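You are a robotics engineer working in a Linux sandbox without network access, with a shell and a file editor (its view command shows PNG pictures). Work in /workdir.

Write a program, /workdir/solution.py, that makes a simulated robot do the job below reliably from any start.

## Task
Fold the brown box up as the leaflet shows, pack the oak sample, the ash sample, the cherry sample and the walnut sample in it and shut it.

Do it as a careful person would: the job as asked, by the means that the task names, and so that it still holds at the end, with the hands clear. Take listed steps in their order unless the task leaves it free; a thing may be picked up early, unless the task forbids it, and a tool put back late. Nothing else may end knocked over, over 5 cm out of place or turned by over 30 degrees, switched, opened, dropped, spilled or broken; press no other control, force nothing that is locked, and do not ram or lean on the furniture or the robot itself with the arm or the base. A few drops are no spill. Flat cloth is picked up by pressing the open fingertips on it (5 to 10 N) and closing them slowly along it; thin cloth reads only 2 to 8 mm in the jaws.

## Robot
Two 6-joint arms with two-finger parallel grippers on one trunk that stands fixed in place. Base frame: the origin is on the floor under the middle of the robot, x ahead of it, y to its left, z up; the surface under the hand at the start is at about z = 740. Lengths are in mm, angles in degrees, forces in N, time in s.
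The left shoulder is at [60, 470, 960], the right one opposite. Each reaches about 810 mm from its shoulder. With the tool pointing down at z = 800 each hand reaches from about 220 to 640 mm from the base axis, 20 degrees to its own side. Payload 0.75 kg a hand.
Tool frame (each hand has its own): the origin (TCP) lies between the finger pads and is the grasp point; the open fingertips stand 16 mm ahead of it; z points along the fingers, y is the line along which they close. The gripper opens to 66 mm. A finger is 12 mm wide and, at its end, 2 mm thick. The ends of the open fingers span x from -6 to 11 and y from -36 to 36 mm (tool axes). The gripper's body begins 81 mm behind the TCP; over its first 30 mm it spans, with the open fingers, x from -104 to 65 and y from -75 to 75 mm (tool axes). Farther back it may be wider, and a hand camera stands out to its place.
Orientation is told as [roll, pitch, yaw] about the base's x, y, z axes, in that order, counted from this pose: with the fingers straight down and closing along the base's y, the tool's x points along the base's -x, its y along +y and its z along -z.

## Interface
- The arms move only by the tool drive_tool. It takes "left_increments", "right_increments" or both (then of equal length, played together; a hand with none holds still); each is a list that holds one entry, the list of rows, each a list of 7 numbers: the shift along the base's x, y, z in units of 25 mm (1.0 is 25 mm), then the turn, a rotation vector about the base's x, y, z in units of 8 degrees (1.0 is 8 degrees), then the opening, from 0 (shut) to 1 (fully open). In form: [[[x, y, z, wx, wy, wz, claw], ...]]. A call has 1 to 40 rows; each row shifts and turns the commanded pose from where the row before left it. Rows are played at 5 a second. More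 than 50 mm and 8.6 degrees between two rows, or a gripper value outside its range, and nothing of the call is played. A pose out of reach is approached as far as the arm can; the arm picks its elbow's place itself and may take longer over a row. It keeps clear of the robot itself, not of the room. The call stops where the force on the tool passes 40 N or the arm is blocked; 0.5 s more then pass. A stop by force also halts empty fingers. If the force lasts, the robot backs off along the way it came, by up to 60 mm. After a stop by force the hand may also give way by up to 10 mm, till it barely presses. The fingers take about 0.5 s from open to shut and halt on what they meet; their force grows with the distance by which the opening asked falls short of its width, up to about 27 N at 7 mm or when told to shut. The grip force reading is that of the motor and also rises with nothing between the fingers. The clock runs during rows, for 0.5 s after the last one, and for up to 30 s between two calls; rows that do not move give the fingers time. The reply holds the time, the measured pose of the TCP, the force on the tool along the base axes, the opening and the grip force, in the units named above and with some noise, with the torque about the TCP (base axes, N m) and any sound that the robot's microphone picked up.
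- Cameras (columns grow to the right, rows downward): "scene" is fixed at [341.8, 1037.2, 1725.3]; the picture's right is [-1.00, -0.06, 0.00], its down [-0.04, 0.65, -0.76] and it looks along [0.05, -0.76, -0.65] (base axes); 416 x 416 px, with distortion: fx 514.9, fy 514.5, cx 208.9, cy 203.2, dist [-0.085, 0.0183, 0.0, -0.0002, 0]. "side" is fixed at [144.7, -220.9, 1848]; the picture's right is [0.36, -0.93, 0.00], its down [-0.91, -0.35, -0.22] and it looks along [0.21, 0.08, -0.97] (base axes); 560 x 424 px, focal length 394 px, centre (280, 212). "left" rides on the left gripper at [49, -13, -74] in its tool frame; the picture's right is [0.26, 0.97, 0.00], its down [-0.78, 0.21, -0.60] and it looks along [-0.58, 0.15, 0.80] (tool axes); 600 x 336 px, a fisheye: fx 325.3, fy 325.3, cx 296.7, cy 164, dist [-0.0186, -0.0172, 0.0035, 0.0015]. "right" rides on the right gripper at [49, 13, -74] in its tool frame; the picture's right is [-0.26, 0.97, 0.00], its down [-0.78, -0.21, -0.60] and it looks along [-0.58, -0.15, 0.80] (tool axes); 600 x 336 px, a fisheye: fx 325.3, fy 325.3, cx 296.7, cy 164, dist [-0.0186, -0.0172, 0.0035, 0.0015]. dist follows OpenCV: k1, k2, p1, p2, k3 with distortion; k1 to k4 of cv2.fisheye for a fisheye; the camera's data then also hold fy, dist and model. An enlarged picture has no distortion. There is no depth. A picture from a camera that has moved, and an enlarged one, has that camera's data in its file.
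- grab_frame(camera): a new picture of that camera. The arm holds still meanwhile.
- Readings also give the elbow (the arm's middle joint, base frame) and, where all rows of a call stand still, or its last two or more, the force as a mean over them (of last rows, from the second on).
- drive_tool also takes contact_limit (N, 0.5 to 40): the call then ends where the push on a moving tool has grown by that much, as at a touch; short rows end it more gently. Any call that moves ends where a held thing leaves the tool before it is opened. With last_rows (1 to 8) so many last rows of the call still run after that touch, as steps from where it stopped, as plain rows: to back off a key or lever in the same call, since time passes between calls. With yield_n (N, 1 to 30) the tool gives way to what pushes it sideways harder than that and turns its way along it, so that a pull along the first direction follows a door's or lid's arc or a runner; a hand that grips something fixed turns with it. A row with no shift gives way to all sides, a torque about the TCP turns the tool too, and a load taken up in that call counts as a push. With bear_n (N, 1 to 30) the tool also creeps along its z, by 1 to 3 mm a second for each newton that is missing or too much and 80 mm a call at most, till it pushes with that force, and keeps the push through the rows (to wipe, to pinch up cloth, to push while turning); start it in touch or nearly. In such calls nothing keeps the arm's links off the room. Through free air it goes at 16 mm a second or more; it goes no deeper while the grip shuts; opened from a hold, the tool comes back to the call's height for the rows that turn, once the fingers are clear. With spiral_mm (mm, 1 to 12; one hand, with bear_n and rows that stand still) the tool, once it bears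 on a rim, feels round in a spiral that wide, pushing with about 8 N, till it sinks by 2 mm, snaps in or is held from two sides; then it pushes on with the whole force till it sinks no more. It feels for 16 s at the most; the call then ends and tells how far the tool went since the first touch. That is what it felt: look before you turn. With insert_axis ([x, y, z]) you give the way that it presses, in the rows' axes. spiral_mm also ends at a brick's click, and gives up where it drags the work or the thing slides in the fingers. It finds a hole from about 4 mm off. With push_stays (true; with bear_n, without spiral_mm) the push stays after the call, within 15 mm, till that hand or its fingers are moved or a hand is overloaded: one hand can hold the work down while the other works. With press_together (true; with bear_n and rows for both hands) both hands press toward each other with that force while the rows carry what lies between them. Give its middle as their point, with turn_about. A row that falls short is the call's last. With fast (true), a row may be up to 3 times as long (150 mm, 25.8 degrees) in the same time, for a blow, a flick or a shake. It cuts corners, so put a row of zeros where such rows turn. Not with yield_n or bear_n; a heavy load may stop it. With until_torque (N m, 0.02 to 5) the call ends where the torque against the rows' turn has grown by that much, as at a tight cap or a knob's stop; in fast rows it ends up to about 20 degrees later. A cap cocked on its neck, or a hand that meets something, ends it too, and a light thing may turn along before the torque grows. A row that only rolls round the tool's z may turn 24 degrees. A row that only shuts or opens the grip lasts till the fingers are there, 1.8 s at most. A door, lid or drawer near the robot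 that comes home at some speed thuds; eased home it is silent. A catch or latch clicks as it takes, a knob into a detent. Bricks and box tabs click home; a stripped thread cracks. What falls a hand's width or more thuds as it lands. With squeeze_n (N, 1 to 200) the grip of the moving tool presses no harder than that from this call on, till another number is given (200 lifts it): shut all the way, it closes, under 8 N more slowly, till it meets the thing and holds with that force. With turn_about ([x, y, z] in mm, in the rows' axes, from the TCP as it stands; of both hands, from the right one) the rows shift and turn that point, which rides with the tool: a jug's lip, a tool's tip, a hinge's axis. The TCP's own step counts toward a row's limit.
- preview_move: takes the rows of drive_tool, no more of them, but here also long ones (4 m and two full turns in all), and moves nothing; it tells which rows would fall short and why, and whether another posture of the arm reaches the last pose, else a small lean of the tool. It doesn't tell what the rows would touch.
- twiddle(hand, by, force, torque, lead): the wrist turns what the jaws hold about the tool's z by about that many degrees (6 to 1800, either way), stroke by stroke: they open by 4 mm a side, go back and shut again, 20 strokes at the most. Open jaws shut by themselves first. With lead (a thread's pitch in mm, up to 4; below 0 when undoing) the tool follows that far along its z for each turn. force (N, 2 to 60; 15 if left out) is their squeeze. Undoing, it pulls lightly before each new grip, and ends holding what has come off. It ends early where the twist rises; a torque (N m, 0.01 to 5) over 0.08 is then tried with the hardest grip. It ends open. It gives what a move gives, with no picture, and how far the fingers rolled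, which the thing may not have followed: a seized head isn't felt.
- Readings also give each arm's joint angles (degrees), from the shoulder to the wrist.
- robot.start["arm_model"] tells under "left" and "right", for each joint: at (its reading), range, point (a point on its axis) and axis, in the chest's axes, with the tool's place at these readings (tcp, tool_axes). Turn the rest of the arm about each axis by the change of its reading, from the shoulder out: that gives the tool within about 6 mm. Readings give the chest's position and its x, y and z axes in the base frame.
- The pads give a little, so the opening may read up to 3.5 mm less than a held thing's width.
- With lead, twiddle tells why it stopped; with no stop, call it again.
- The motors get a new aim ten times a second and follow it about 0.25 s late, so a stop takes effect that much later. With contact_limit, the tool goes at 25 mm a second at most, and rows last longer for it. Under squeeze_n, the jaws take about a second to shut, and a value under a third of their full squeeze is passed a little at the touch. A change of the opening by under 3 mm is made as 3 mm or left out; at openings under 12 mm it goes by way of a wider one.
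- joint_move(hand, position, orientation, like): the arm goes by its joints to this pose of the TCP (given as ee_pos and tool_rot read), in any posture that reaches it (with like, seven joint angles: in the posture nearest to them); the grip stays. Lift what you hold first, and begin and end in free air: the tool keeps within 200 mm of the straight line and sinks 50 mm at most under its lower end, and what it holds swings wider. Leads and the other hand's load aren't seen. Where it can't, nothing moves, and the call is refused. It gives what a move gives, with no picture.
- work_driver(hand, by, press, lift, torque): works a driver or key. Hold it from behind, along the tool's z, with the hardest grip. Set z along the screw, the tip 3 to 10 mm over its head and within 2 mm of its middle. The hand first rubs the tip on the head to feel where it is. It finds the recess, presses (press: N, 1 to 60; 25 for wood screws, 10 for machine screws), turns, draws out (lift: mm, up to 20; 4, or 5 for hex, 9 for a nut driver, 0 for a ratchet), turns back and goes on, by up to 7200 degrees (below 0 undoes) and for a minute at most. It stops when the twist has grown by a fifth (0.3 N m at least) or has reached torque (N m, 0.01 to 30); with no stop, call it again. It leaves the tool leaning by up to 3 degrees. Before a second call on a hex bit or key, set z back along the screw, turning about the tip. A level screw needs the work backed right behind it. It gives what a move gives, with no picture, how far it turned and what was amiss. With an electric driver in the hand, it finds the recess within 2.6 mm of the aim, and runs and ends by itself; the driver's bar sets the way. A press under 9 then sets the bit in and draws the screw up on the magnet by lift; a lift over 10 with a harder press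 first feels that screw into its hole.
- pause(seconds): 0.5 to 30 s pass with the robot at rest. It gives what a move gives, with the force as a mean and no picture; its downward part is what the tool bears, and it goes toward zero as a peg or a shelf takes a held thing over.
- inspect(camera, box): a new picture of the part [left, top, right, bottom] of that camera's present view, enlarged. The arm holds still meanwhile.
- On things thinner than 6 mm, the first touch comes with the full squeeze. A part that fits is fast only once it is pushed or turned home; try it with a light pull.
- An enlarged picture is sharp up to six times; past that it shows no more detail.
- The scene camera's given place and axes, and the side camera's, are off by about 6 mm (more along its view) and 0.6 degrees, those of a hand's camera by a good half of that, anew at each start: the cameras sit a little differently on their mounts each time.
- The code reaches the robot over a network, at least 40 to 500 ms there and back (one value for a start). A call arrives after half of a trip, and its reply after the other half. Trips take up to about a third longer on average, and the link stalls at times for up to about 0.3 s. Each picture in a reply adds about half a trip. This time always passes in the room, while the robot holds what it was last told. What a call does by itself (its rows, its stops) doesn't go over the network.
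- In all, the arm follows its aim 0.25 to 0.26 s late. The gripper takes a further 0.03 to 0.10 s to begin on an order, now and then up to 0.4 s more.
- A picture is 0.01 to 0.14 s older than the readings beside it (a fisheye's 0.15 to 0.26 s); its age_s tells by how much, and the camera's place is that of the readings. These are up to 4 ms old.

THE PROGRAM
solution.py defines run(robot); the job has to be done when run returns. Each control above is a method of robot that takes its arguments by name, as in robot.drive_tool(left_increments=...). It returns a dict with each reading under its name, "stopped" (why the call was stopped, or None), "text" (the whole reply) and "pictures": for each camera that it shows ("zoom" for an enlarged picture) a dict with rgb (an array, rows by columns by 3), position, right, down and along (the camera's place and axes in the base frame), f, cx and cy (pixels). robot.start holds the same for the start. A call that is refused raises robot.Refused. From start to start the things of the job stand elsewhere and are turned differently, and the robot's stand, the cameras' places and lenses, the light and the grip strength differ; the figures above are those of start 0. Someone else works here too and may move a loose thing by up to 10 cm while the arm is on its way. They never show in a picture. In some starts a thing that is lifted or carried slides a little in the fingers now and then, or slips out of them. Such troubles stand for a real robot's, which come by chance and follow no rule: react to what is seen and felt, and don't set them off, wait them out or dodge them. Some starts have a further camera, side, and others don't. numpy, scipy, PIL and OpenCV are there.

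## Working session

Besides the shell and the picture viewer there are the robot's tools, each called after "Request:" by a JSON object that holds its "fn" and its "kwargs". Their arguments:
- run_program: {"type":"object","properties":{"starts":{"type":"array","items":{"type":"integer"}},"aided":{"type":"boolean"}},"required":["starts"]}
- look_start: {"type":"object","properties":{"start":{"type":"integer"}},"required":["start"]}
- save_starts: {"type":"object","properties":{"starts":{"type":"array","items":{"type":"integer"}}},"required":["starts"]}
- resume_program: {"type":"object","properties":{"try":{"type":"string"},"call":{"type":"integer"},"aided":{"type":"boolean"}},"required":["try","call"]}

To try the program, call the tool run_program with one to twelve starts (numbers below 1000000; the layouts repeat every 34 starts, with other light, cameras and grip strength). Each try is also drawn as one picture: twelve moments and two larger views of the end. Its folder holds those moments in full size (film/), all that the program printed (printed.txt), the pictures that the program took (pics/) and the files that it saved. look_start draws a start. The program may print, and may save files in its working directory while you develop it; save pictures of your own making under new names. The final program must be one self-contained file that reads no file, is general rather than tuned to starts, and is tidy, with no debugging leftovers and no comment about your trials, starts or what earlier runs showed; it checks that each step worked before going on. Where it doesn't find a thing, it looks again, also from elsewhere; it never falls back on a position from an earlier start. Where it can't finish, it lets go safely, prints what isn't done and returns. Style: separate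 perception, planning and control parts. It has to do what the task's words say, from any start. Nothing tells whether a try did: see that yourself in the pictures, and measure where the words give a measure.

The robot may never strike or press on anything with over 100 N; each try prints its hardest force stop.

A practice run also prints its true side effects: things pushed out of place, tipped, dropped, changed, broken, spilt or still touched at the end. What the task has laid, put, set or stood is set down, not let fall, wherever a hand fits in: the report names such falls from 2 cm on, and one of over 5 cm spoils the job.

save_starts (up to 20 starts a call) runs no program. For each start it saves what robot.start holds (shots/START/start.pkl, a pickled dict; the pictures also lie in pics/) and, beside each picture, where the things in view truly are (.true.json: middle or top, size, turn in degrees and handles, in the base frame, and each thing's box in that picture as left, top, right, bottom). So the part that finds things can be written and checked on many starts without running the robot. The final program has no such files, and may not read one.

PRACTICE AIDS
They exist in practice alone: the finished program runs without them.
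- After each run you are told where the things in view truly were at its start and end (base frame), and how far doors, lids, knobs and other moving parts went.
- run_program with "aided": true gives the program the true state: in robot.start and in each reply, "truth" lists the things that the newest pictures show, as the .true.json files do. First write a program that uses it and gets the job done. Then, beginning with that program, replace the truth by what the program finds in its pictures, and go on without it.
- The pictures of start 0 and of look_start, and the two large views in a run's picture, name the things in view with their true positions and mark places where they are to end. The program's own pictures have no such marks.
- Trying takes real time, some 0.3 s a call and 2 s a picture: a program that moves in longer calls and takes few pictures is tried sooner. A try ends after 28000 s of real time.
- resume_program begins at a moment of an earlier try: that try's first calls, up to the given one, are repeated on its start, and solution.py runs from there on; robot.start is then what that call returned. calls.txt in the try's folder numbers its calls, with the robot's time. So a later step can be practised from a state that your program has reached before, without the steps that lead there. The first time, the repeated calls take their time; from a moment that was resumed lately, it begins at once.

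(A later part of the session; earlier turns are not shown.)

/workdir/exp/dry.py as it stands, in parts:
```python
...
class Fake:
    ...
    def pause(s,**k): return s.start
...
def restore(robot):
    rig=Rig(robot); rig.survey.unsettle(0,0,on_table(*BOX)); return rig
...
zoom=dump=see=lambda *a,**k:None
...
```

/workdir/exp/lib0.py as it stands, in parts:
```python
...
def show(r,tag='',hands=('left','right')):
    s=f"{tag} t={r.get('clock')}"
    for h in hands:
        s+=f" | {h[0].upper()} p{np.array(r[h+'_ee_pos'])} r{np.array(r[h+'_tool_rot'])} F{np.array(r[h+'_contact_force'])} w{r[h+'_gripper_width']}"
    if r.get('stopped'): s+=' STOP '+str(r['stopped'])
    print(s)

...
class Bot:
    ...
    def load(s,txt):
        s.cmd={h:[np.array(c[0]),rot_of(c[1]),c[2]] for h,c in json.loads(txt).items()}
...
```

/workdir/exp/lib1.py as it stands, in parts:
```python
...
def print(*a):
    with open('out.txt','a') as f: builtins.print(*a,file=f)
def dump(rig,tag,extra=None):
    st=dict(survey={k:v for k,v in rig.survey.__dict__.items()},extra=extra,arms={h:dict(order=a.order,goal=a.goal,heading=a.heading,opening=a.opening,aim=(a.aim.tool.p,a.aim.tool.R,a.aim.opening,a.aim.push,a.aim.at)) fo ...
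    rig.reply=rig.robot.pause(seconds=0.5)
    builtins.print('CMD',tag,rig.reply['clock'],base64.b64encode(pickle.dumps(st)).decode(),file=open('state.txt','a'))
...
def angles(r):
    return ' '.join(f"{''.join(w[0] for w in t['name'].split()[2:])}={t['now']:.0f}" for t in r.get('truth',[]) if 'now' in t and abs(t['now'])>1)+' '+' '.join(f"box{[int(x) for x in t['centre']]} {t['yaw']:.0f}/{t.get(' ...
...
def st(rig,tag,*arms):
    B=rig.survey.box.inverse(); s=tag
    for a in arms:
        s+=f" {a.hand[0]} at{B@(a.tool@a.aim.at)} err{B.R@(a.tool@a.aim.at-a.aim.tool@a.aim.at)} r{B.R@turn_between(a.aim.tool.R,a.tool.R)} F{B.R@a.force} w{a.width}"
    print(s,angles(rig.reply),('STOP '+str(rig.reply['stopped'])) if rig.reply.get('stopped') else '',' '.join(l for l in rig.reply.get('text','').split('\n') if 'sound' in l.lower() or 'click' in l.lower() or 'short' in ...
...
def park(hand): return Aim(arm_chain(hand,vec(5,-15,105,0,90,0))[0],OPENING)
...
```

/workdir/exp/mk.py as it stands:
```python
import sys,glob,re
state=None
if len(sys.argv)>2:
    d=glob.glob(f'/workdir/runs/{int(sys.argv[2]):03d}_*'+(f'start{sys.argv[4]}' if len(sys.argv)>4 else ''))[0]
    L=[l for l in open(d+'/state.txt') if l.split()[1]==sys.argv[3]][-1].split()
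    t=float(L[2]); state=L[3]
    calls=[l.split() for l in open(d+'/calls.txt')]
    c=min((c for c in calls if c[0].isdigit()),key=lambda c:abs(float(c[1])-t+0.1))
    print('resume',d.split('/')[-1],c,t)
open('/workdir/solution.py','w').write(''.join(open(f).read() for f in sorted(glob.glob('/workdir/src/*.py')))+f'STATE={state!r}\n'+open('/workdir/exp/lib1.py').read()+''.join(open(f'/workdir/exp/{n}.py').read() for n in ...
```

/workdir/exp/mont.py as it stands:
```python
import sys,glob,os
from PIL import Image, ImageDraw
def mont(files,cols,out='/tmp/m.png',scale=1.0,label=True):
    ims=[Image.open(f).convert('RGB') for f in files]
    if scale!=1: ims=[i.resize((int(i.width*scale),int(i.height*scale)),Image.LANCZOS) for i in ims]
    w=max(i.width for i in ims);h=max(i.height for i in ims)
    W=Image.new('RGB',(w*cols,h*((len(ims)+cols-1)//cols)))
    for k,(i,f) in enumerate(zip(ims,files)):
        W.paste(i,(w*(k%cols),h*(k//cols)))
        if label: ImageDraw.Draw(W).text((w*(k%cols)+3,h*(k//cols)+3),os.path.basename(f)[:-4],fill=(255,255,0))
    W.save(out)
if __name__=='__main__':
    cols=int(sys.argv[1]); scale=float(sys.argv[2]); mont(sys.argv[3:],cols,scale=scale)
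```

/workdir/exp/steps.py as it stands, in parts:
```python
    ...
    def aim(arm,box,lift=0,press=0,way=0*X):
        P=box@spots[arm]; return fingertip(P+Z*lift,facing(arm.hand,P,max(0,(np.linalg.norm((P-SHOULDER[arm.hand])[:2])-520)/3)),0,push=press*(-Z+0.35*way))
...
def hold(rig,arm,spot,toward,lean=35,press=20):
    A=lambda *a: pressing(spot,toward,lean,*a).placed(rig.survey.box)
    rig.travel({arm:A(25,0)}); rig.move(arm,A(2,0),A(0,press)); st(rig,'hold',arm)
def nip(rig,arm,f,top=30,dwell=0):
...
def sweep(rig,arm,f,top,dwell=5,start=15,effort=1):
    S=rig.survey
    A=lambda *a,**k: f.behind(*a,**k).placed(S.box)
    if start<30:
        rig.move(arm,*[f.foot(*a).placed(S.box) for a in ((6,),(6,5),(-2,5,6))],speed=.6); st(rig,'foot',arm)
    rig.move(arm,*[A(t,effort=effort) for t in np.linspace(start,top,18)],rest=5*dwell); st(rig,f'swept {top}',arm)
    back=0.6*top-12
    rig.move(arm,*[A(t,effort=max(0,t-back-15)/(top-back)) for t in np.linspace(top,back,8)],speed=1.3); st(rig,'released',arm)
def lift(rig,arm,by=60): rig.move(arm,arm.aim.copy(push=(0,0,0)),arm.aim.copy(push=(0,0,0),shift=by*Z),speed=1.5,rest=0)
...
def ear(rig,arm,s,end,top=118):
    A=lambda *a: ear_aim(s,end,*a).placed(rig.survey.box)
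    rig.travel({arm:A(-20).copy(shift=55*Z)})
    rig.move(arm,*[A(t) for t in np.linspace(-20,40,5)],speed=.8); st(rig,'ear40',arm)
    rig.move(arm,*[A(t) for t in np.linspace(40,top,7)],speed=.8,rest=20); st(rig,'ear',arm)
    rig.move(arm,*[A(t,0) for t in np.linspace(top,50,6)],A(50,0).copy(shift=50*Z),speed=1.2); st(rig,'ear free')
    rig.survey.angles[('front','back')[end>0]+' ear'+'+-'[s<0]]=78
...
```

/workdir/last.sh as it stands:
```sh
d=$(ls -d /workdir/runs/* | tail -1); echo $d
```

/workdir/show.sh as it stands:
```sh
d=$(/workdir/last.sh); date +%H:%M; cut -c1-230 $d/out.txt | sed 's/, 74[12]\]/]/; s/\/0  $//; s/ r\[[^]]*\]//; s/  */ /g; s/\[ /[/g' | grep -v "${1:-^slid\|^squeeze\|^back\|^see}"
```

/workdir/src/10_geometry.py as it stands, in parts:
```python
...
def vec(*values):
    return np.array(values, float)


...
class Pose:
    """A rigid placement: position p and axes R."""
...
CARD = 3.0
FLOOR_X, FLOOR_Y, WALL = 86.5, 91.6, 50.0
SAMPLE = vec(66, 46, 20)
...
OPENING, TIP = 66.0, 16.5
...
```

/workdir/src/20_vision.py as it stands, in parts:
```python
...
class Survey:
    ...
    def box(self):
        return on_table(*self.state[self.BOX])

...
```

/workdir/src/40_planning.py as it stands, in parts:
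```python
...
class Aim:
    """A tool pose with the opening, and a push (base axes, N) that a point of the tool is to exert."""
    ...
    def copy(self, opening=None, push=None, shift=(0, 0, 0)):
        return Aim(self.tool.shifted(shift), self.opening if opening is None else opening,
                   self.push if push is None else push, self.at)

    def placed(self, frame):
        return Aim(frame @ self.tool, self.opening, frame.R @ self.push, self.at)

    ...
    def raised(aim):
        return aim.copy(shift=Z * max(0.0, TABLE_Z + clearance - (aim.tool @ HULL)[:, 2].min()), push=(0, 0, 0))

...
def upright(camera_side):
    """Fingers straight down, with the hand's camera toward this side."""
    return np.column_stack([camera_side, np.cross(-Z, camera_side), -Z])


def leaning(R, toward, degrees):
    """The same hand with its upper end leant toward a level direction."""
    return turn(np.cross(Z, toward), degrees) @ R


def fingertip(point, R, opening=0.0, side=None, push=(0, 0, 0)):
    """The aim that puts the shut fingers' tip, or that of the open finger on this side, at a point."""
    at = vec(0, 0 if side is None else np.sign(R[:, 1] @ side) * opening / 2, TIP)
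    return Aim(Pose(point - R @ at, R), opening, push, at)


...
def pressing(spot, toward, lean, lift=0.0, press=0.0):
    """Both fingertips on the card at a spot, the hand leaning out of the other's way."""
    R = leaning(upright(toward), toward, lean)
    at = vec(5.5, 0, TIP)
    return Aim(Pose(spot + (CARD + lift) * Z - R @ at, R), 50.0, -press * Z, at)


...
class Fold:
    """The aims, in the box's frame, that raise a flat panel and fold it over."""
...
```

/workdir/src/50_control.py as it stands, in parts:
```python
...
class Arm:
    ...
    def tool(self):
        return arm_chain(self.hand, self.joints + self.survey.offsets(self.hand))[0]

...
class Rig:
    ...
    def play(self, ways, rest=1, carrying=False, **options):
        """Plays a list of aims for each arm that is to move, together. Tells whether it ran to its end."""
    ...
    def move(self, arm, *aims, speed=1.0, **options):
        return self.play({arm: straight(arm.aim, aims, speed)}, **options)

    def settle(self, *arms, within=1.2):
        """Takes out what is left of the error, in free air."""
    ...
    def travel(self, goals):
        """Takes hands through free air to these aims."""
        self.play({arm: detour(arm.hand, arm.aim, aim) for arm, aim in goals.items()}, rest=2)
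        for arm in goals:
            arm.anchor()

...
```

```bash
cd /workdir; python3 - <<'E'
import pickle,glob
f=open('/workdir/runs/041_start0/log.pkl','rb')
seen=set()
for i in range(50):
    try: a,r=pickle.load(f)
    except EOFError: break
    seen|=set(r)
    for l in r['text'].split('\n'):
        if not l.startswith(('left','right','chest','clock')): print(i,l[:200])
print(seen)
E
python3 exp/mont.py 1 1.0 $(./last.sh)/pics/*zoom.png
cat >> exp/steps.py <<'E'
def front4(rig,arm):
    S=rig.survey; R=upright(-Y)
    P=lambda z,down=0: fingertip(vec(0,-86.5,z),R,OPENING,None,-down*Z).placed(S.box)
    rig.travel({arm:P(62)}); rig.settle(arm)
    for f in (8,16,24,30):
        rig.move(arm,P(53,f),rest=2); st(rig,f'press {f}',arm)
    rig.move(arm,P(53),P(70)); st(rig,'off',arm)
E
cat > exp/e18.py <<'E'
def run(robot):
    rig=restore(robot); S=rig.survey; L,R=rig.arms['left'],rig.arms['right']
    front4(rig,R); dump(rig,'front4')
E
python3 exp/mk.py steps+e18 41 front3
```

```text
{'left_gripper_width', 'right_contact_force', 'left_ee_pos', 'left_joint angles', 'clock', 'left_elbow', 'right_moment', 'left_tool_rot', 'right_tool_rot', 'chest axes', 'left_gripper_force', 'left_mean force', 'left_contact_force', 'text', 'right_ee_pos', 'chest position', 'right_joint angles', 'right_gripper_force', "right joints allow a turn about the tool's z of", 'right_gripper_width', 'stopped', 'right_mean force', 'left_moment', 'right_elbow', 'truth'}
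resume 041_start0 ['109', '267.6', 's', 'pause'] 267.6
```

View /tmp/m.png

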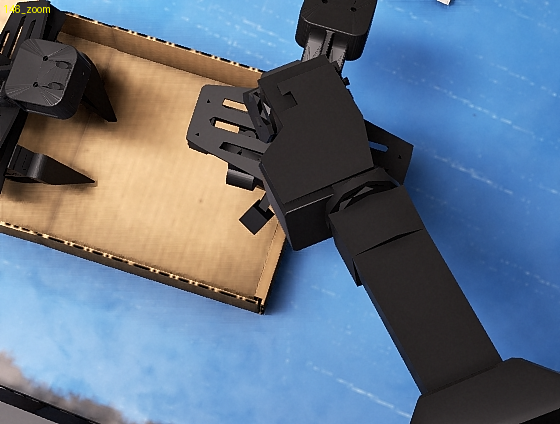

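Request:
{"fn": "resume_program", "kwargs": {"try": "041_start0", "call": 109, "aided": true}}

```text
start 0: the program ran to its end; ended at 286 s after 11 calls; force stops 0; side effects: sample box is still touched; picture: runs/042_start0/film.png
truly, at the start (base frame, mm): brown box middle [342.0, -49.0, 741.0], turned 9.0 degrees; oak sample middle [439.0, 334.0, 750.0], turned 92.0 degrees; brown box inside top [342.0, -47.0, 743.0], turned 9.0 degrees; ash sample middle [270.0, -350.0, 750.0], turned 50.0 degrees; cherry sample middle [660.0, 392.0, 750.0], turned 11.0 degrees; walnut sample middle [548.0, -415.0, 750.0], turned -151.0 degrees; brown box right lid wing middle [407.0, 195.0, 741.0], turned to 0.0 degrees (shut 90.0, open 0.0); brown box right back ear middle [435.0, 83.0, 741.0], turned to 0.0 degrees (shut 90.0, open 0.0); brown box lid middle [308.0, 177.0, 741.0], turned to 0.0 degrees (shut 90.0, open 0.0); brown box back wall middle [325.0, 66.0, 741.0], turned to -0.0 degrees (shut 90.0, open 0.0); brown box inner wall middle [369.0, -220.0, 741.0], turned to 0.0 degrees (shut 90.0, open 0.0); brown box wall top middle [365.0, -192.0, 741.0], turned to -0.0 degrees (shut 90.0, open 0.0); brown box front wall middle [360.0, -164.0, 741.0], turned to -0.0 degrees (shut 90.0, open 0.0); brown box right front ear middle [471.0, -148.0, 741.0], turned to -0.0 degrees (shut 90.0, open 0.0); brown box lid flap middle [291.0, 282.0, 741.0], turned to 0.0 degrees (shut 90.0, open 0.0); brown box right side middle [453.0, -32.0, 741.0], turned to 0.0 degrees (shut 90.0, open 0.0)
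truly, at the end (base frame, mm): brown box middle [398.0, -58.0, 741.0], turned 3.0 degrees; oak sample middle [455.0, 339.0, 750.0], turned 114.0 degrees; brown box inside top [398.0, -56.0, 743.0], turned 3.0 degrees; ash sample middle [270.0, -350.0, 750.0], turned 50.0 degrees; cherry sample middle [660.0, 392.0, 750.0], turned 11.0 degrees; walnut sample middle [548.0, -415.0, 750.0], turned -151.0 degrees; brown box wall top middle [403.0, -146.0, 792.0], turned to 89.2 degrees (shut 90.0, open 0.0); brown box back wall middle [391.0, 59.0, 742.0], turned to 0.4 degrees (shut 90.0, open 0.0); brown box inner wall middle [403.0, -142.0, 767.0], turned to 90.0 degrees (shut 90.0, open 0.0); brown box front wall middle [403.0, -149.0, 767.0], turned to 89.4 degrees (shut 90.0, open 0.0); brown box right front ear middle [460.0, -143.0, 767.0], turned to 89.6 degrees (shut 90.0, open 0.0); brown box left front ear middle [345.0, -149.0, 767.0], turned to 89.6 degrees (shut 90.0, open 0.0); brown box left back ear middle [304.0, 53.0, 766.0], turned to -0.7 degrees (shut 90.0, open 0.0); brown box right back ear middle [478.0, 63.0, 766.0], turned to -0.8 degrees (shut 90.0, open 0.0); brown box left side middle [311.0, -63.0, 767.0], turned to 89.2 degrees (shut 90.0, open 0.0); brown box right side middle [485.0, -53.0, 767.0], turned to 89.2 degrees (shut 90.0, open 0.0)
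truly, parts that move: brown box right lid wing turns from 90 (shut) to 0 (open) degrees: 0 at the start, 0 to 0 on the way, 0 at the end; brown box right back ear turns from 90 (shut) to 0 (open) degrees: 0 at the start, -0.9 to 0 on the way, -0.8 at the end; brown box lid turns from 90 (shut) to 0 (open) degrees: 0 at the start, 0 to 0 on the way, 0 at the end; brown box back wall turns from 90 (shut) to 0 (open) degrees: -0 at the start, -0 to 0.4 on the way, 0.4 at the end; brown box inner wall turns from 90 (shut) to 0 (open) degrees: 0 at the start, 0 to 110.2 on the way, 90 at the end; brown box wall top turns from 90 (shut) to 0 (open) degrees: -0 at the start, -0 to 89.2 on the way, 89.2 at the end; brown box front wall turns from 90 (shut) to 0 (open) degrees: -0 at the start, -0 to 90 on the way, 89.4 at the end; brown box right front ear turns from 90 (shut) to 0 (open) degrees: -0 at the start, -0 to 109 on the way, 89.6 at the end
```

```bash
cd /workdir; ./show.sh | tail -11
```

```text
13:06
press 8 r at[-1.6 -87. 52. ] err[-1.6 -0.5 -1. ] F[-0.6 0.9 10.9] w64.0 wt=80 iw=99 fw=90 lfe=90 rfe=90 ls=89 rs=89 box[398, -58] 3/0 heard: click, click
press 16 r at[-1.6 -87. 51.7] err[-1.6 -0.5 -1.3] F[-2.6 -2.1 19. ] w64.0 wt=80 iw=99 fw=90 lfe=90 rfe=90 ls=89 rs=89 box[398, -58] 3
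press 24 r at[-1.6 -86.5 51. ] err[-1.6 0. -2. ] F[2.5 4. 26.6] w64.0 wt=87 iw=92 fw=90 lfe=90 rfe=90 ls=89 rs=89 box[398, -58] 3
press 30 r at[-1.6 -86.4 50.6] err[-1.6 0.1 -2.4] F[3.3 2.5 36.6] w64.0 wt=89 iw=90 fw=90 lfe=90 rfe=90 ls=89 rs=89 box[398, -58] 3
off r at[-0.4 -85.9 71.3] err[-0.4 0.6 1.3] F[0.6 -0.3 -4.1] w64.3 wt=89 iw=90 fw=89 rfe=90 lfe=90 ls=89 rs=89 box[398, -58] 3
```

```bash
cd /workdir
cat exp/dry.py
```

```text
"""dry run of solution.py-like builds: python3 exp/dry.py steps+eN [x y yaw]  (kinematics only)"""
import sys,glob
from scipy.spatial import cKDTree
for _f in sorted(glob.glob('/workdir/src/*.py')): exec(compile(open(_f).read(),_f,'exec'))
import builtins
exec(open('/workdir/exp/lib1.py').read()); print=builtins.print; signal.alarm(250)
def _box(x0,x1,y,z0,z1,d=9):
    g=[np.linspace(a,b,max(2,int(abs(b-a)/d)+1)) for a,b in ((x0,x1),(-y,y),(z0,z1))]
    P=np.stack(np.meshgrid(*g,indexing='ij'),-1); m=np.ones(P.shape[:3],bool); m[1:-1,1:-1,1:-1]=False; return P[m]
BODY=np.vstack([_box(-20,20,76,-72,-100),_box(42,65,28,-66,-88),_box(-113,-60,25,-115,-158),_box(-60,-30,20,-100,-130),_box(-36,20,30,-81,-215)])
def cloud(hand,q,w):
    T,ax,pts=arm_chain(hand,q); F=[]
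    for z in np.linspace(TIP,-72,10):
        t=(TIP-z); F+=[(sx*min(27,5.5+t*.31),sy*(w/2+o),z) for sx in(-1,1) for sy in (-1,1) for o in (t*.11,min(30,2+t*.49))]
    u=unit(pts[3]-pts[2]); a=unit(np.cross(u,Z+.01*X)); b=np.cross(u,a)
    arm=[pts[3]-u*s+35*(a*np.cos(t)+b*np.sin(t)) for s in np.arange(-20,320,15) for t in np.arange(0,6.28,.5)]
    return T@np.vstack([BODY,F]),np.array(arm)
M={}
def _m(k,v): M[k]=min(M.get(k,1e9),float(v))
def _play(self,ways,rest=1,**o):
    count=max(len(a) for a in ways.values())+rest
    for i in range(count):
        for arm,aims in ways.items():
            before=arm.order.copy(); arm.rows([aims[min(i,len(aims)-1)]]); arm.joints=arm.goal; arm.width=arm.opening if 'squeeze_n' not in o and (arm.opening>50 or arm.aim.push[2]>-15) else max(arm.opening,arm.width-3*('squeeze_n' in o)*2)
            h=arm.hand[0]
            for q in (arm.goal,arm.order):
                _m(h+'pitch',q[4]); _m(h+'range',np.minimum(q-JOINT_RANGE[:,0],JOINT_RANGE[:,1]-q).min()); _m(h+'elbow',q[2]-11.3)
                P,_=cloud(arm.hand,q,arm.width); low=P[P[:,2]<890]
                if len(low): _m(h+'body',low[:,0].min()-177)
                if q is arm.goal: _m(h+'hull',P[:len(BODY),2].min()-TABLE_Z); _m(h+'leaf',575-(P[:,0]-0.45*(P[:,2]-740)).max())
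            _m(h+'-step',-np.abs(arm.order-before).max())
        if i%2==0 or i==count-1:
            for k in ('goal','order'):
                A,B=(np.vstack(cloud(a.hand,getattr(a,k),a.width)) for a in self.arms.values())
                _m('gap',cKDTree(A).query(B,distance_upper_bound=150)[0].min())
    CLOCK[0]+=count*.2+.9
    return True
CLOCK=[0]
Rig.play=_play; Rig.settle=lambda *a,**k:None; Arm.anchor=lambda s:None; Rig.look=lambda s,c:None
LIM=dict(pitch=22,range=12,elbow=18,body=15,hull=25,leaf=15,gap=45); LIM['-step']=-14
def st(rig,tag,*a):
    bad={k:round(v) for k,v in M.items() if v<LIM[k if k=='gap' else k[1:]]}
    if bad: print(tag,bad)
    M.clear()
class _D(dict):
    def __missing__(s,k): return ''
class Fake:
    def __init__(s):
        s.start=_D()
        for h in SHOULDER:
            q=vec(40,20,80,0,80,40); T=arm_chain(h,q)[0]
            s.start.update({h+'_ee_pos':T.p,h+'_tool_rot':Rotation.from_matrix(T.R@TOOL_DOWN).as_euler('xyz',degrees=True),h+'_joint angles':np.insert(q,2,0),h+'_gripper_width':66,h+'_contact_force':[0,0,0]})
    def pause(s,**k): return s.start
BOX=[float(x) for x in sys.argv[2:5]] or [400,-50,0]
def restore(robot):
    rig=Rig(robot); rig.survey.unsettle(0,0,on_table(*BOX)); return rig
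for n in sys.argv[1].split('+'): exec(compile(open(f'/workdir/exp/{n}.py').read(),n,'exec'))
zoom=dump=see=lambda *a,**k:None
run(Fake()); print('time',round(CLOCK[0]))
```

```bash
cd /workdir; cat >> src/40_planning.py <<'E'


def opening_out(angle):
    """The direction of a panel behind the box that has been raised to this angle."""
    return vec(0, math.cos(math.radians(angle)), math.sin(math.radians(angle)))


def on_lid(back, lid, place, flap=0.0, down=0.0):
    """A point in the lid so far from its hinge, or from there down the flap, with the creases at these angles."""
    return (vec(0, FLOOR_Y, CARD / 2) + WALL * opening_out(back) + place * opening_out(back + lid)
            + down * opening_out(back + lid + flap))


def lifting_aim(back, opening, gap=0.0):
    """The jaws on the folded flap, with the back wall at this angle."""
    lid = min(back / 2, 9.0)
    along = 74 + 0.55 * (back + lid)
    tip = on_lid(back, lid, LID, along - back - lid, 17 + gap)
    return fingertip(tip, leaning(upright(-X), Y, 90 - along), opening)


def swinging_aim(angle):
    """Both fingertips behind the lid, with the back wall's and the lid's creases together at this angle."""
    back = min(angle, max(0.9 * angle, angle - 10), 90)
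    behind = opening_out(angle - 90)
    tip = on_lid(back, angle - back, np.interp(angle, (62, 95), (150, 105))) + CARD / 2 * behind
    R, at = leaning(upright(Y), Y, 45), vec(-5.5, 0, TIP)
    return Aim(Pose(tip - R @ at, R), OPENING, -behind * np.interp(angle, (10, 30, 95), (0, 0.8, 1.2)), at)
E
sed -i 's/^FLOOR_X, FLOOR_Y, WALL = 86.5, 91.6, 50.0/FLOOR_X, FLOOR_Y, WALL, LID = 86.5, 91.6, 50.0, 173.0/' src/10_geometry.py
cat >> exp/steps.py <<'E'
def wing(rig,arm,s):
    f=Fold('wing',vec(s*82,245,0),s*X,42.2,161,upright(-Y))
    nip(rig,arm,f,24); sweep(rig,arm,f,165,5,start=12); lift(rig,arm,55)
    rig.survey.angles['wing'+'+-'[s<0]]=90
def flap(rig,arm):
    f=Fold('flap',vec(0,314.6,0),Y,41.6,155,upright(-X))
    nip(rig,arm,f,24); sweep(rig,arm,f,108,4,start=12); lift(rig,arm,55)
    rig.survey.angles['flap']=60
def holdroll(rig,arm,press=15,lean=25):
    A=lambda *a: pressing(vec(0,-88,WALL),-Y,lean,*a).placed(rig.survey.box)
    rig.travel({arm:A(20,0)}); rig.move(arm,A(3,0)); rig.settle(arm,within=1.5); rig.move(arm,A(0,press)); st(rig,'hold',arm)
def liftlid(rig,arm):
    A=lambda *a: lifting_aim(*a).placed(rig.survey.box)
    rig.travel({arm:A(0,40,40)}); rig.move(arm,A(0,40)); rig.settle(arm,within=1.5)
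    rig.play({arm:[A(0,0)]},rest=2,squeeze_n=200); st(rig,'pinched',arm)
    rig.move(arm,*[A(t,0) for t in np.linspace(0,50,8)],rest=15); st(rig,'lifted',arm)
    rig.move(arm,*[A(t,0) for t in np.linspace(50,20,5)],speed=1.3,rest=0); st(rig,'lowered',arm)
    rig.move(arm,A(20,50),A(20,50,45)); st(rig,'let go',arm)
def swing(rig,arm,top,start=2):
    A=lambda t: swinging_aim(t).placed(rig.survey.box)
    rig.travel({arm:A(start).copy(shift=rig.survey.box.R@(45*opening_out(start+8)))}); st(rig,'behind',arm)
    rig.move(arm,*[A(t) for t in np.linspace(start,62,8)],speed=1.2); st(rig,'62',arm)
    rig.move(arm,*[A(t) for t in np.linspace(62,top,10)]); st(rig,'swung',arm)
def unswing(rig,arm,top):
    A=lambda t: swinging_aim(t).placed(rig.survey.box).copy(push=(0,0,0))
    rig.robot.pause(seconds=5)
    rig.move(arm,*[A(t) for t in np.linspace(top,25,12)],A(25).copy(shift=rig.survey.box.R@(45*opening_out(33))),speed=1.4); st(rig,'unswung',arm)
E
cat > exp/e19.py <<'E'
def run(robot):
    rig=restore(robot); S=rig.survey; L,R=rig.arms['left'],rig.arms['right']
    S.angles={'side+':89,'side-':89,'front':89.5,'top':89,'inner':90,'front ear+':89.5,'front ear-':89.5}
    lift(rig,L,80)
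    rig.travel({L:Fold('wing',vec(82,245,0),X,42.2,161,upright(-Y)).nip(0,60,lift=80).placed(S.box)}); st(rig,'go')
    hold(rig,R,vec(0,150,0),-Y,45)
    wing(rig,L,1); wing(rig,L,-1); flap(rig,L); dump(rig,'flap')
    lift(rig,R,70); holdroll(rig,R)
    ear(rig,L,1,1,140); ear(rig,L,-1,1,140); dump(rig,'backears')
    liftlid(rig,L); swing(rig,L,100); unswing(rig,L,100); dump(rig,'raised')
    zoom(rig,'scene',S.box@vec(0,100,0),220)
E
timeout 280 python3 exp/dry.py steps+e19 393 -58 3; python3 exp/mk.py steps+e19 42 front4
```

```text
hold {'rrange': 10, 'rhull': 19}
swept 165 {'gap': 31}
released {'gap': 38}
slid Q {'lbody': 12, 'gap': 28}
released {'gap': 41}
slid Q {'gap': 39}
swept 108 {'gap': 42}
hold {'rrange': 11, 'rhull': 19}
ear {'gap': 39}
ear free {'gap': 39}
behind {'lhull': 23}
62 {'lhull': 17}
time 196
resume 042_start0 ['120', '285.4', 's', 'pause'] 285.4
```

```bash
cd /workdir; sed -i 's/def holdroll(rig,arm,press=15,lean=25)/def holdroll(rig,arm,press=15,lean=38)/' exp/steps.py; python3 exp/mk.py steps+e19 42 front4
```

```text
resume 042_start0 ['120', '285.4', 's', 'pause'] 285.4
```

Request:
{"fn": "resume_program", "kwargs": {"try": "042_start0", "call": 120, "aided": true}}

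```text
start 0: the program ran to its end; ended at 522 s after 83 calls; force stops 0; side effects: sample box roll is still touched; picture: runs/043_start0/film.png
truly, at the start (base frame, mm): brown box middle [342.0, -49.0, 741.0], turned 9.0 degrees; oak sample middle [439.0, 334.0, 750.0], turned 92.0 degrees; brown box inside top [342.0, -47.0, 743.0], turned 9.0 degrees; ash sample middle [270.0, -350.0, 750.0], turned 50.0 degrees; cherry sample middle [660.0, 392.0, 750.0], turned 11.0 degrees; walnut sample middle [548.0, -415.0, 750.0], turned -151.0 degrees; brown box right lid wing middle [407.0, 195.0, 741.0], turned to 0.0 degrees (shut 90.0, open 0.0); brown box right back ear middle [435.0, 83.0, 741.0], turned to 0.0 degrees (shut 90.0, open 0.0); brown box lid middle [308.0, 177.0, 741.0], turned to 0.0 degrees (shut 90.0, open 0.0); brown box back wall middle [325.0, 66.0, 741.0], turned to -0.0 degrees (shut 90.0, open 0.0); brown box inner wall middle [369.0, -220.0, 741.0], turned to 0.0 degrees (shut 90.0, open 0.0); brown box wall top middle [365.0, -192.0, 741.0], turned to -0.0 degrees (shut 90.0, open 0.0); brown box front wall middle [360.0, -164.0, 741.0], turned to -0.0 degrees (shut 90.0, open 0.0); brown box right front ear middle [471.0, -148.0, 741.0], turned to -0.0 degrees (shut 90.0, open 0.0); brown box lid flap middle [291.0, 282.0, 741.0], turned to 0.0 degrees (shut 90.0, open 0.0); brown box right side middle [453.0, -32.0, 741.0], turned to 0.0 degrees (shut 90.0, open 0.0)
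truly, at the end (base frame, mm): brown box middle [398.0, -56.0, 741.0], turned 1.0 degrees; oak sample middle [460.0, 341.0, 750.0], turned 121.0 degrees; brown box inside top [398.0, -55.0, 743.0], turned 1.0 degrees; ash sample middle [270.0, -350.0, 750.0], turned 50.0 degrees; cherry sample middle [660.0, 392.0, 750.0], turned 11.0 degrees; walnut sample middle [548.0, -415.0, 750.0], turned -151.0 degrees; brown box wall top middle [399.0, -145.0, 792.0], turned to 89.5 degrees (shut 90.0, open 0.0); brown box front wall middle [399.0, -148.0, 767.0], turned to 89.6 degrees (shut 90.0, open 0.0); brown box inner wall middle [399.0, -141.0, 767.0], turned to 89.7 degrees (shut 90.0, open 0.0); brown box right front ear middle [457.0, -144.0, 767.0], turned to 89.6 degrees (shut 90.0, open 0.0); brown box lid flap middle [394.0, 211.0, 895.0], turned to 63.4 degrees (shut 90.0, open 0.0); brown box left front ear middle [342.0, -145.0, 767.0], turned to 89.6 degrees (shut 90.0, open 0.0); brown box lid middle [395.0, 145.0, 823.0], turned to -0.5 degrees (shut 90.0, open 0.0); brown box right side middle [485.0, -55.0, 767.0], turned to 89.2 degrees (shut 90.0, open 0.0); brown box left side middle [311.0, -57.0, 767.0], turned to 89.2 degrees (shut 90.0, open 0.0); brown box left lid wing middle [315.0, 135.0, 841.0], turned to 94.9 degrees (shut 90.0, open 0.0)
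truly, parts that move: brown box right lid wing turns from 90 (shut) to 0 (open) degrees: 0 at the start, 0 to 172 on the way, 100.6 at the end; brown box right back ear turns from 90 (shut) to 0 (open) degrees: 0 at the start, -0.9 to 149.9 on the way, 85.9 at the end; brown box lid turns from 90 (shut) to 0 (open) degrees: 0 at the start, -1.6 to 13.3 on the way, -0.5 at the end; brown box back wall turns from 90 (shut) to 0 (open) degrees: -0 at the start, -0.2 to 0.4 on the way, -0.1 at the end; brown box inner wall turns from 90 (shut) to 0 (open) degrees: 0 at the start, 0 to 105 on the way, 89.7 at the end; brown box wall top turns from 90 (shut) to 0 (open) degrees: -0 at the start, -0 to 89.5 on the way, 89.5 at the end; brown box front wall turns from 90 (shut) to 0 (open) degrees: -0 at the start, -0 to 90.5 on the way, 89.6 at the end; brown box right front ear turns from 90 (shut) to 0 (open) degrees: -0 at the start, -0 to 89.6 on the way, 89.6 at the end
```

```bash
cd /workdir; ./show.sh '^slid\|^squeeze\|^back\|^foot' | sed 's/\b[lr]s=89//g; s/\b[lr]fe=\(89\|90\)//g; s/\b\(wt\|fw\|iw\)=\(89\|90\)//g; s/  */ /g'; python3 exp/mont.py 1 1.5 $(./last.sh)/pics/*zoom.png
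```

```text
13:17
go box[397, -57] 3
hold r at[-1.4 150.1 2.5] err[-1.4 0.1 -0.5] F[-8.3 -10.5 29.4] w50.4 box[397, -57] 3
see left True [90. 120. 0.1 0.8] [391.2 -57.6 3. ]
rolled Q0.0 l at[61.9 244.6 -2.8] err[-10.1 -0.4 -5.8] F[6.7 -1. 16.5] w30.6 rlw=5 box[398, -56] 4
rolled Q8.4 l at[70.6 243.8 0.6] err[-1.4 -1.2 -2.4] F[12. -2.3 19.3] w47.5 rlw=38 box[398, -56] 4
swept 165 l at[49.7 243.9 5.4] err[-3. -1.1 -5.4] F[5.2 -1.6 10.3] w66.0 rlw=172 box[399, -55] 4
released l at[84.1 246.1 30. ] err[-1. 1.1 -2.1] F[-5.1 2.4 0.5] w65.8 rlw=101 box[399, -55] 4
see left True [45. 82. 0.1 1.2] [393.1 -55.2 3.6]
rolled Q8.7 l at[-67.9 247.9 0.9] err[4.1 2.9 -2.1] F[-7. 2.8 24.3] w50.2 llw=35 rlw=101 box[399, -55] 4
swept 165 l at[-48.7 248.7 8.2] err[4. 3.7 -2.7] F[-3.1 0.9 5.1] w66.0 llw=164 rlw=101 box[398, -56] 1
released l at[-85.2 245.2 32.9] err[-0.1 0.2 0.8] F[3.5 -4.1 -2.9] w66.0 llw=95 rlw=101 box[398, -56] 1
see left True [45. 74. 0.1 2.7] [392.5 -55.4 0.9]
rolled Q8.2 l at[-2.1 302.4 1. ] err[-2.1 -2.2 -2. ] F[-1.5 7.9 23.4] w47.9 lf=34 llw=95 rlw=101 box[398, -56] 1
swept 108 l at[-2.6 296.6 32.4] err[-2.6 -10.1 1.8] F[0.5 3.7 1.7] w66.0 lf=119 llw=95 rlw=101 box[398, -56] 1
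released l at[-0.9 338.5 23.9] err[-0.9 -0.4 1.3] F[0.9 -1.7 -1.8] w66.0 lf=66 llw=95 rlw=101 box[398, -56] 1
hold r at[0.4 -87.5 53.5] err[0.4 0.5 0.5] F[1.1 -3.2 21.5] w50.2 lfe=91 lf=66 rlw=101 llw=95 box[397, -58] 1
ear40 l at[59.1 123.7 17.6] err[-1.9 -1.5 -2.8] F[5.6 -3.3 -4.6] w45.0 rbe=37 lfe=91 rlw=101 box[398, -58] 1
ear l at[62. 51.3 24. ] err[3.4 -1.9 3.7] F[-2.7 3.1 3.2] w44.9 rbe=150 lfe=91 rlw=101 box[398, -58] 1
ear free lfe=91 rbe=86 rlw=101 box[398, -58] 1
ear40 l at[-57.2 127.3 21.7] err[3.7 2.1 1.3] F[-3.8 6.4 1.5] w45.0 lbe=38 lfe=91 rbe=86 llw=95 box[398, -58] 1
ear l at[-65.1 47.4 23.6] err[-6.4 -5.7 3.2] F[-1.3 2.6 0.8] w44.9 lbe=155 lfe=91 rbe=86 llw=95 box[398, -58] 1
ear free lfe=91 lbe=89 rbe=86 llw=95 box[398, -57] 1
pinched l at[-0. 317.6 18.1] err[-0. -1.7 0.2] F[1. -2.5 5.2] w2.1 lf=72 llw=95 rlw=101 box[398, -57] 1
lifted l at[-3.2 211. 204.3] err[-3.2 2.9 -0.1] F[-4.4 6.2 -0.5] w1.9 lf=50 l=13 llw=95 rlw=101 box[397, -57, 744] 1/1 
lowered l at[1.2 290. 120.9] err[1.2 0.1 1.5] F[6.3 -4.5 -1.2] w1.9 lf=63 l=2 llw=95 rlw=101 box[398, -56, 743] 1/1 
let go l at[-1.7 293.1 164.3] err[-1.7 3.1 -0.2] F[-0.2 -0.5 -2.6] w50.1 lf=63 l=-2 llw=95 rlw=101 box[398, -56] 1
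behind l at[-0.2 338. 12.8] err[-0.2 2.1 -1.8] F[-3.5 -0.1 2.4] w66.0 lf=63 l=-2 llw=95 rlw=101 box[398, -56] 1
62 l at[-3.5 189.6 175.5] err[-3.5 -1.8 0.9] F[-0.1 0.7 -3.3] w66.0 lf=63 l=11 llw=95 rlw=101 box[398, -56, 743] 1/1 
swung l at[-4.5 72.9 155.6] err[-4.5 -2. 0.4] F[-4.4 4.9 1.8] w66.0 l=10 lf=63 llw=95 rlw=101 box[398, -56] 1
unswung l at[0.2 312.5 108.1] err[0.2 0.3 0.9] F[3.9 -0.9 -2.7] w66.0 lf=63 llw=95 rlw=101 box[398, -56] 1
```

View /tmp/m.png

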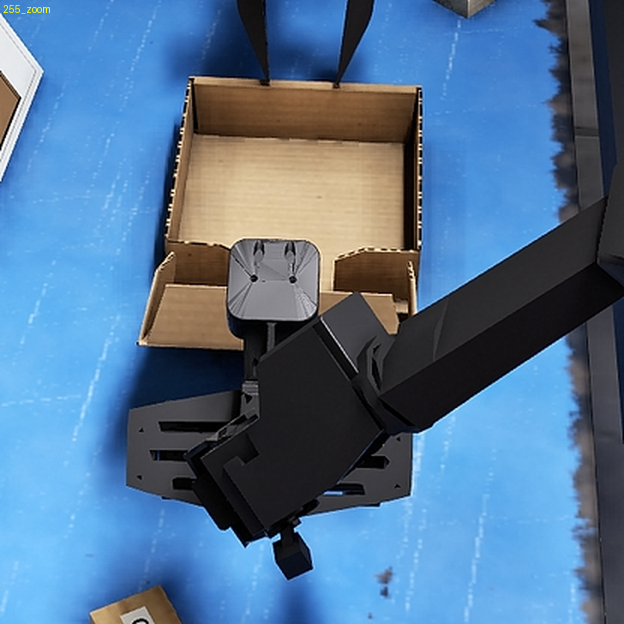

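```bash
cd /workdir
cat >> src/40_planning.py <<'E'


def tucking_aim(ajar, lean, opening, front=None, push=0.0, gap=0.0):
    """One fingertip on the lid, which is ajar by this angle; the other is to push the flap in, as far as front."""
    R, up = leaning(upright(-X), -Y, lean), opening_out(90 - ajar)
    place = LID - 22 if front is None else (
        (FLOOR_Y - front - opening * math.cos(math.radians(lean))) / math.cos(math.radians(ajar)))
    tip = on_lid(90, 90 - ajar, place) + (CARD / 2 + gap) * up
    return fingertip(tip, R, opening, Y, push * Y - (gap == 0) * up)
E
cat >> exp/steps.py <<'E'
def shut(rig,L,R):
    S=rig.survey
    swing(rig,L,145,start=20)
    T=lambda *a,**k: tucking_aim(*a,**k).placed(S.box)
    a=T(35,35,66,gap=12)
    rig.move(R,R.aim.copy(push=(0,0,0)),R.aim.copy(push=(0,0,0),shift=S.box.R@vec(0,-60,30)),R.aim.copy(push=(0,0,0),shift=S.box.R@vec(0,-90,90)),a.copy(shift=-60*a.tool.R[:,2]),a,speed=1.5); rig.settle(R,within=1.5); st(rig,'over',R)
    rig.move(R,T(35,35,66),T(28,35,66)); st(rig,'taken',R)
    Rb=leaning(upright(Y),Y,15); at=vec(-5.5,0,TIP)
    B=lambda y,z,down=0: Aim(Pose(vec(0,y,z)-Rb@at,Rb),OPENING,-down*Z,at).placed(S.box)
    rig.move(L,L.aim.copy(push=(0,0,0),shift=S.box.R@vec(0,60,15)),B(110,80),B(106,6),speed=1.3); rig.settle(L,within=1.5)
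    rig.move(L,B(96,3),B(95.5,0,6),B(95.5,0,18),speed=.7); st(rig,'backstop',L)
    rig.move(R,T(19,14,66),T(19,14,52)); st(rig,'forked',R)
    rig.move(R,T(19,14,52,-95,2),T(19,14,52,-77,4),speed=.6,rest=2); st(rig,'pushed',R)
    rig.move(R,T(14,14,52,-77,4),speed=.5); st(rig,'14',R)
    rig.move(R,T(9,14,52,-79,3.5),speed=.5); st(rig,'9',R)
    rig.move(R,T(9,14,52,-86,0),T(9,14,52,-86,0,35)); st(rig,'off',R)
    P=lambda z,down=0: fingertip(vec(0,-45,z),upright(-X),40,None,-down*Z).placed(S.box)
    rig.move(R,P(100),P(70,2),P(53,4),speed=.8,rest=20); st(rig,'pressed',R)
    rig.move(R,P(60),P(130)); st(rig,'free',R)
    rig.move(L,B(96,0),B(110,10),B(130,120),speed=1.5); st(rig,'clear',L)
E
cat > exp/e20.py <<'E'
def run(robot):
    rig=restore(robot); S=rig.survey; L,R=rig.arms['left'],rig.arms['right']
    shut(rig,L,R); rig.robot.pause(seconds=10); rig.travel({R:park('right')}); st(rig,'end')
    zoom(rig,'scene',S.box@vec(0,0,0),170); zoom(rig,'side',S.box@vec(0,0,0),170)
E
cat > /tmp/pre.py <<'E'
E
cat > exp/e20d.py <<'E'
def run(robot):
    rig=restore(robot); S=rig.survey; L,R=rig.arms['left'],rig.arms['right']
    holdroll(rig,R); shut(rig,L,R)
E
timeout 280 python3 exp/dry.py steps+e20d 393 -56 1; python3 exp/mk.py steps+e20 43 raised
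```

```text
over {'gap': 42}
taken {'gap': 44}
pushed {'gap': 33}
14 {'gap': 31}
9 {'gap': 30}
off {'gap': 36}
pressed {'gap': 3}
free {'gap': 4}
clear {'gap': 21}
time 60
resume 043_start0 ['201', '521.4', 's', 'pause'] 521.4
```

```bash
cd /workdir; python3 - <<'E'
s=open('exp/steps.py').read()
i=s.index("    P=lambda z,down=0: fingertip(vec(0,-45,z)"); j=s.index("    rig.move(L,B(96,0),B(110,10)")
s=s[:i]+"""    rig.move(R,T(9,28,66,gap=35),T(9,28,66),T(0,28,66).copy(push=-3*Z),speed=.9,rest=20); st(rig,'pressed',R)
    rig.move(R,T(0,28,66,gap=5),T(0,28,66,gap=70)); st(rig,'free',R)
"""+s[j:]
open('exp/steps.py','w').write(s)
E
timeout 280 python3 exp/dry.py steps+e20d 393 -56 1; python3 exp/mk.py steps+e20 43 raised
```

```text
over {'gap': 42}
taken {'gap': 44}
pushed {'gap': 33}
14 {'gap': 31}
9 {'gap': 30}
off {'gap': 36}
time 60
resume 043_start0 ['201', '521.4', 's', 'pause'] 521.4
```

Request:
{"fn": "resume_program", "kwargs": {"try": "043_start0", "call": 201, "aided": true}}

```text
start 0: the program ran to its end; ended at 586 s after 24 calls; force stops 0; side effects: none; picture: runs/044_start0/film.png
truly, at the start (base frame, mm): brown box middle [342.0, -49.0, 741.0], turned 9.0 degrees; oak sample middle [439.0, 334.0, 750.0], turned 92.0 degrees; brown box inside top [342.0, -47.0, 743.0], turned 9.0 degrees; ash sample middle [270.0, -350.0, 750.0], turned 50.0 degrees; cherry sample middle [660.0, 392.0, 750.0], turned 11.0 degrees; walnut sample middle [548.0, -415.0, 750.0], turned -151.0 degrees; brown box right lid wing middle [407.0, 195.0, 741.0], turned to 0.0 degrees (shut 90.0, open 0.0); brown box right back ear middle [435.0, 83.0, 741.0], turned to 0.0 degrees (shut 90.0, open 0.0); brown box lid middle [308.0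, 177.0, 741.0], turned to 0.0 degrees (shut 90.0, open 0.0); brown box back wall middle [325.0, 66.0, 741.0], turned to -0.0 degrees (shut 90.0, open 0.0); brown box inner wall middle [369.0, -220.0, 741.0], turned to 0.0 degrees (shut 90.0, open 0.0); brown box wall top middle [365.0, -192.0, 741.0], turned to -0.0 degrees (shut 90.0, open 0.0); brown box front wall middle [360.0, -164.0, 741.0], turned to -0.0 degrees (shut 90.0, open 0.0); brown box right front ear middle [471.0, -148.0, 741.0], turned to -0.0 degrees (shut 90.0, open 0.0); brown box lid flap middle [291.0, 282.0, 741.0], turned to 0.0 degrees (shut 90.0, open 0.0); brown box right side middle [453.0, -32.0, 741.0], turned to 0.0 degrees (shut 90.0, open 0.0)
truly, at the end (base frame, mm): brown box middle [398.0, -62.0, 741.0], turned 3.0 degrees; oak sample middle [460.0, 341.0, 750.0], turned 121.0 degrees; brown box inside top [398.0, -60.0, 743.0], turned 3.0 degrees; ash sample middle [270.0, -350.0, 750.0], turned 50.0 degrees; cherry sample middle [660.0, 392.0, 750.0], turned 11.0 degrees; walnut sample middle [548.0, -415.0, 750.0], turned -151.0 degrees; brown box lid middle [393.0, 46.0, 865.0], turned to 51.3 degrees (shut 90.0, open 0.0); brown box right lid wing middle [472.0, 30.0, 864.0], turned to 100.5 degrees (shut 90.0, open 0.0); brown box left lid wing middle [314.0, 23.0, 864.0], turned to 94.8 degrees (shut 90.0, open 0.0); brown box lid flap middle [394.0, 15.0, 963.0], turned to 39.1 degrees (shut 90.0, open 0.0); brown box back wall middle [393.0, 46.0, 761.0], turned to 49.3 degrees (shut 90.0, open 0.0); brown box right back ear middle [453.0, 31.0, 767.0], turned to 86.3 degrees (shut 90.0, open 0.0); brown box left back ear middle [335.0, 25.0, 767.0], turned to 88.3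 degrees (shut 90.0, open 0.0); brown box right side middle [485.0, -58.0, 767.0], turned to 89.1 degrees (shut 90.0, open 0.0); brown box left side middle [311.0, -66.0, 767.0], turned to 89.1 degrees (shut 90.0, open 0.0); brown box wall top middle [402.0, -150.0, 792.0], turned to 89.3 degrees (shut 90.0, open 0.0)
truly, parts that move: brown box right lid wing turns from 90 (shut) to 0 (open) degrees: 0 at the start, 0 to 172 on the way, 100.5 at the end; brown box right back ear turns from 90 (shut) to 0 (open) degrees: 0 at the start, -0.8 to 149.9 on the way, 86.3 at the end; brown box lid turns from 90 (shut) to 0 (open) degrees: 0 at the start, -1.6 to 88.8 on the way, 51.3 at the end; brown box back wall turns from 90 (shut) to 0 (open) degrees: -0 at the start, -0.2 to 90.5 on the way, 49.3 at the end; brown box inner wall turns from 90 (shut) to 0 (open) degrees: 0 at the start, 0 to 90.2 on the way, 89.8 at the end; brown box wall top turns from 90 (shut) to 0 (open) degrees: -0 at the start, -0 to 89.5 on the way, 89.3 at the end; brown box front wall turns from 90 (shut) to 0 (open) degrees: -0 at the start, -0 to 90.5 on the way, 89.4 at the end; brown box right front ear turns from 90 (shut) to 0 (open) degrees: -0 at the start, -0 to 90.9 on the way, 89.6 at the end
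```

```bash
cd /workdir; cat > show2.sh <<'E'
/workdir/show.sh "${1:-^slid\|^squeeze\|^back \|^foot}" | sed 's/\b[lr]s=89//g; s/\b[lr]fe=\(89\|90\)//g; s/\b\(wt\|fw\|iw\)=\(89\|90\)//g; s/  */ /g'
E
chmod +x show2.sh; ./show2.sh; python3 exp/mont.py 2 1.2 $(./last.sh)/pics/*zoom.png
```

```text
13:24
behind l at[0.9 320.3 88.6] err[0.9 -0.1 0.6] F[1.3 -0.1 1.7] w66.0 lf=63 llw=95 rlw=101 box[398, -56] 1
62 l at[-4.4 189.4 175.4] err[-4.4 -2.1 0.8] F[-0.6 0.6 -1.6] w66.0 lf=63 l=2 llw=95 rlw=101 box[398, -56] 1
swung l at[-5.6 4.1 114.6] err[-5.6 -2.4 1.6] F[-5. 6.8 3.3] w65.8 l=55 lf=63 llw=95 rlw=101 bw=90 box[398, -56] 1
over r at[-0.4 -24. 149.5] err[-0.4 0.4 0.3] F[-3.4 -3.1 0.1] w66.0 lf=65 l=54 llw=95 rlw=101 bw=90 lbe=90 box[398, -58] 1
taken r at[2. -42. 123.9] err[2. -1. 0.2] F[1.7 1. 2.6] w66.0 lf=65 l=60 llw=95 rlw=101 bw=90 lbe=90 box[398, -59] 1
backstop l at[2.6 100.9 2.1] err[2.6 5.4 2.1] F[-7.5 10.7 31.4] w64.6 lf=65 bw=90 rbe=90 lbe=90 l=61 rlw=101 box[398, -59] 0
forked r at[-0.8 -52. 101. ] err[-0.8 -1.3 -1.1] F[-4.6 -4.7 1.1] w52.0 lf=65 bw=90 rbe=90 lbe=90 l=69 rlw=101 box[398, -63] 1
pushed r at[-5. -20. 95.5] err[-5. 6. 1.9] F[-4.1 -6.1 0.8] w52.4 bw=90 lf=99 rbe=90 lbe=90 l=69 llw=95 box[394, -48] 2
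14 r at[-5.4 -18.5 86. ] err[-5.4 7.7 3.6] F[0.7 -2.1 3. ] w52.6 bw=90 lf=106 rbe=90 l=73 lbe=90 llw=95 box[394, -48] 2
9 r at[-5. -21.3 75. ] err[-5. 7. 2.9] F[0.5 -1.8 3.6] w52.6 bw=90 lf=103 rbe=90 l=78 lbe=90 llw=95 box[394, -48] 2
off r at[0.6 -30.1 108.5] err[0.6 -0.2 0.8] F[0.7 -0.9 -2.1] w52.0 bw=85 lf=73 rbe=89 lbe=89 l=72 rlw=101 box[397, -53] 2
pressed r at[2.8 -59.5 55.7] err[2.8 -0.1 2.7] F[0.6 0.7 7.9] w66.0 lf=17 bw=89 rbe=90 lbe=90 l=89 rlw=101 box[398, -59] 3
free r at[1. -60.8 123.5] err[1. -1.4 0.5] F[0.7 -0.3 -2.6] w66.0 lf=38 bw=85 rbe=89 lbe=89 l=70 llw=95 box[398, -60] 3
clear l at[0. 131.7 117.6] err[0. 1.7 -2.4] F[-0.3 -1.2 -2.7] w66.0 lf=38 l=70 bw=85 rbe=89 lbe=89 rlw=100 box[398, -60] 3
end l=51 rlw=100 llw=95 lf=39 bw=49 rbe=86 lbe=88 box[398, -62] 3
```

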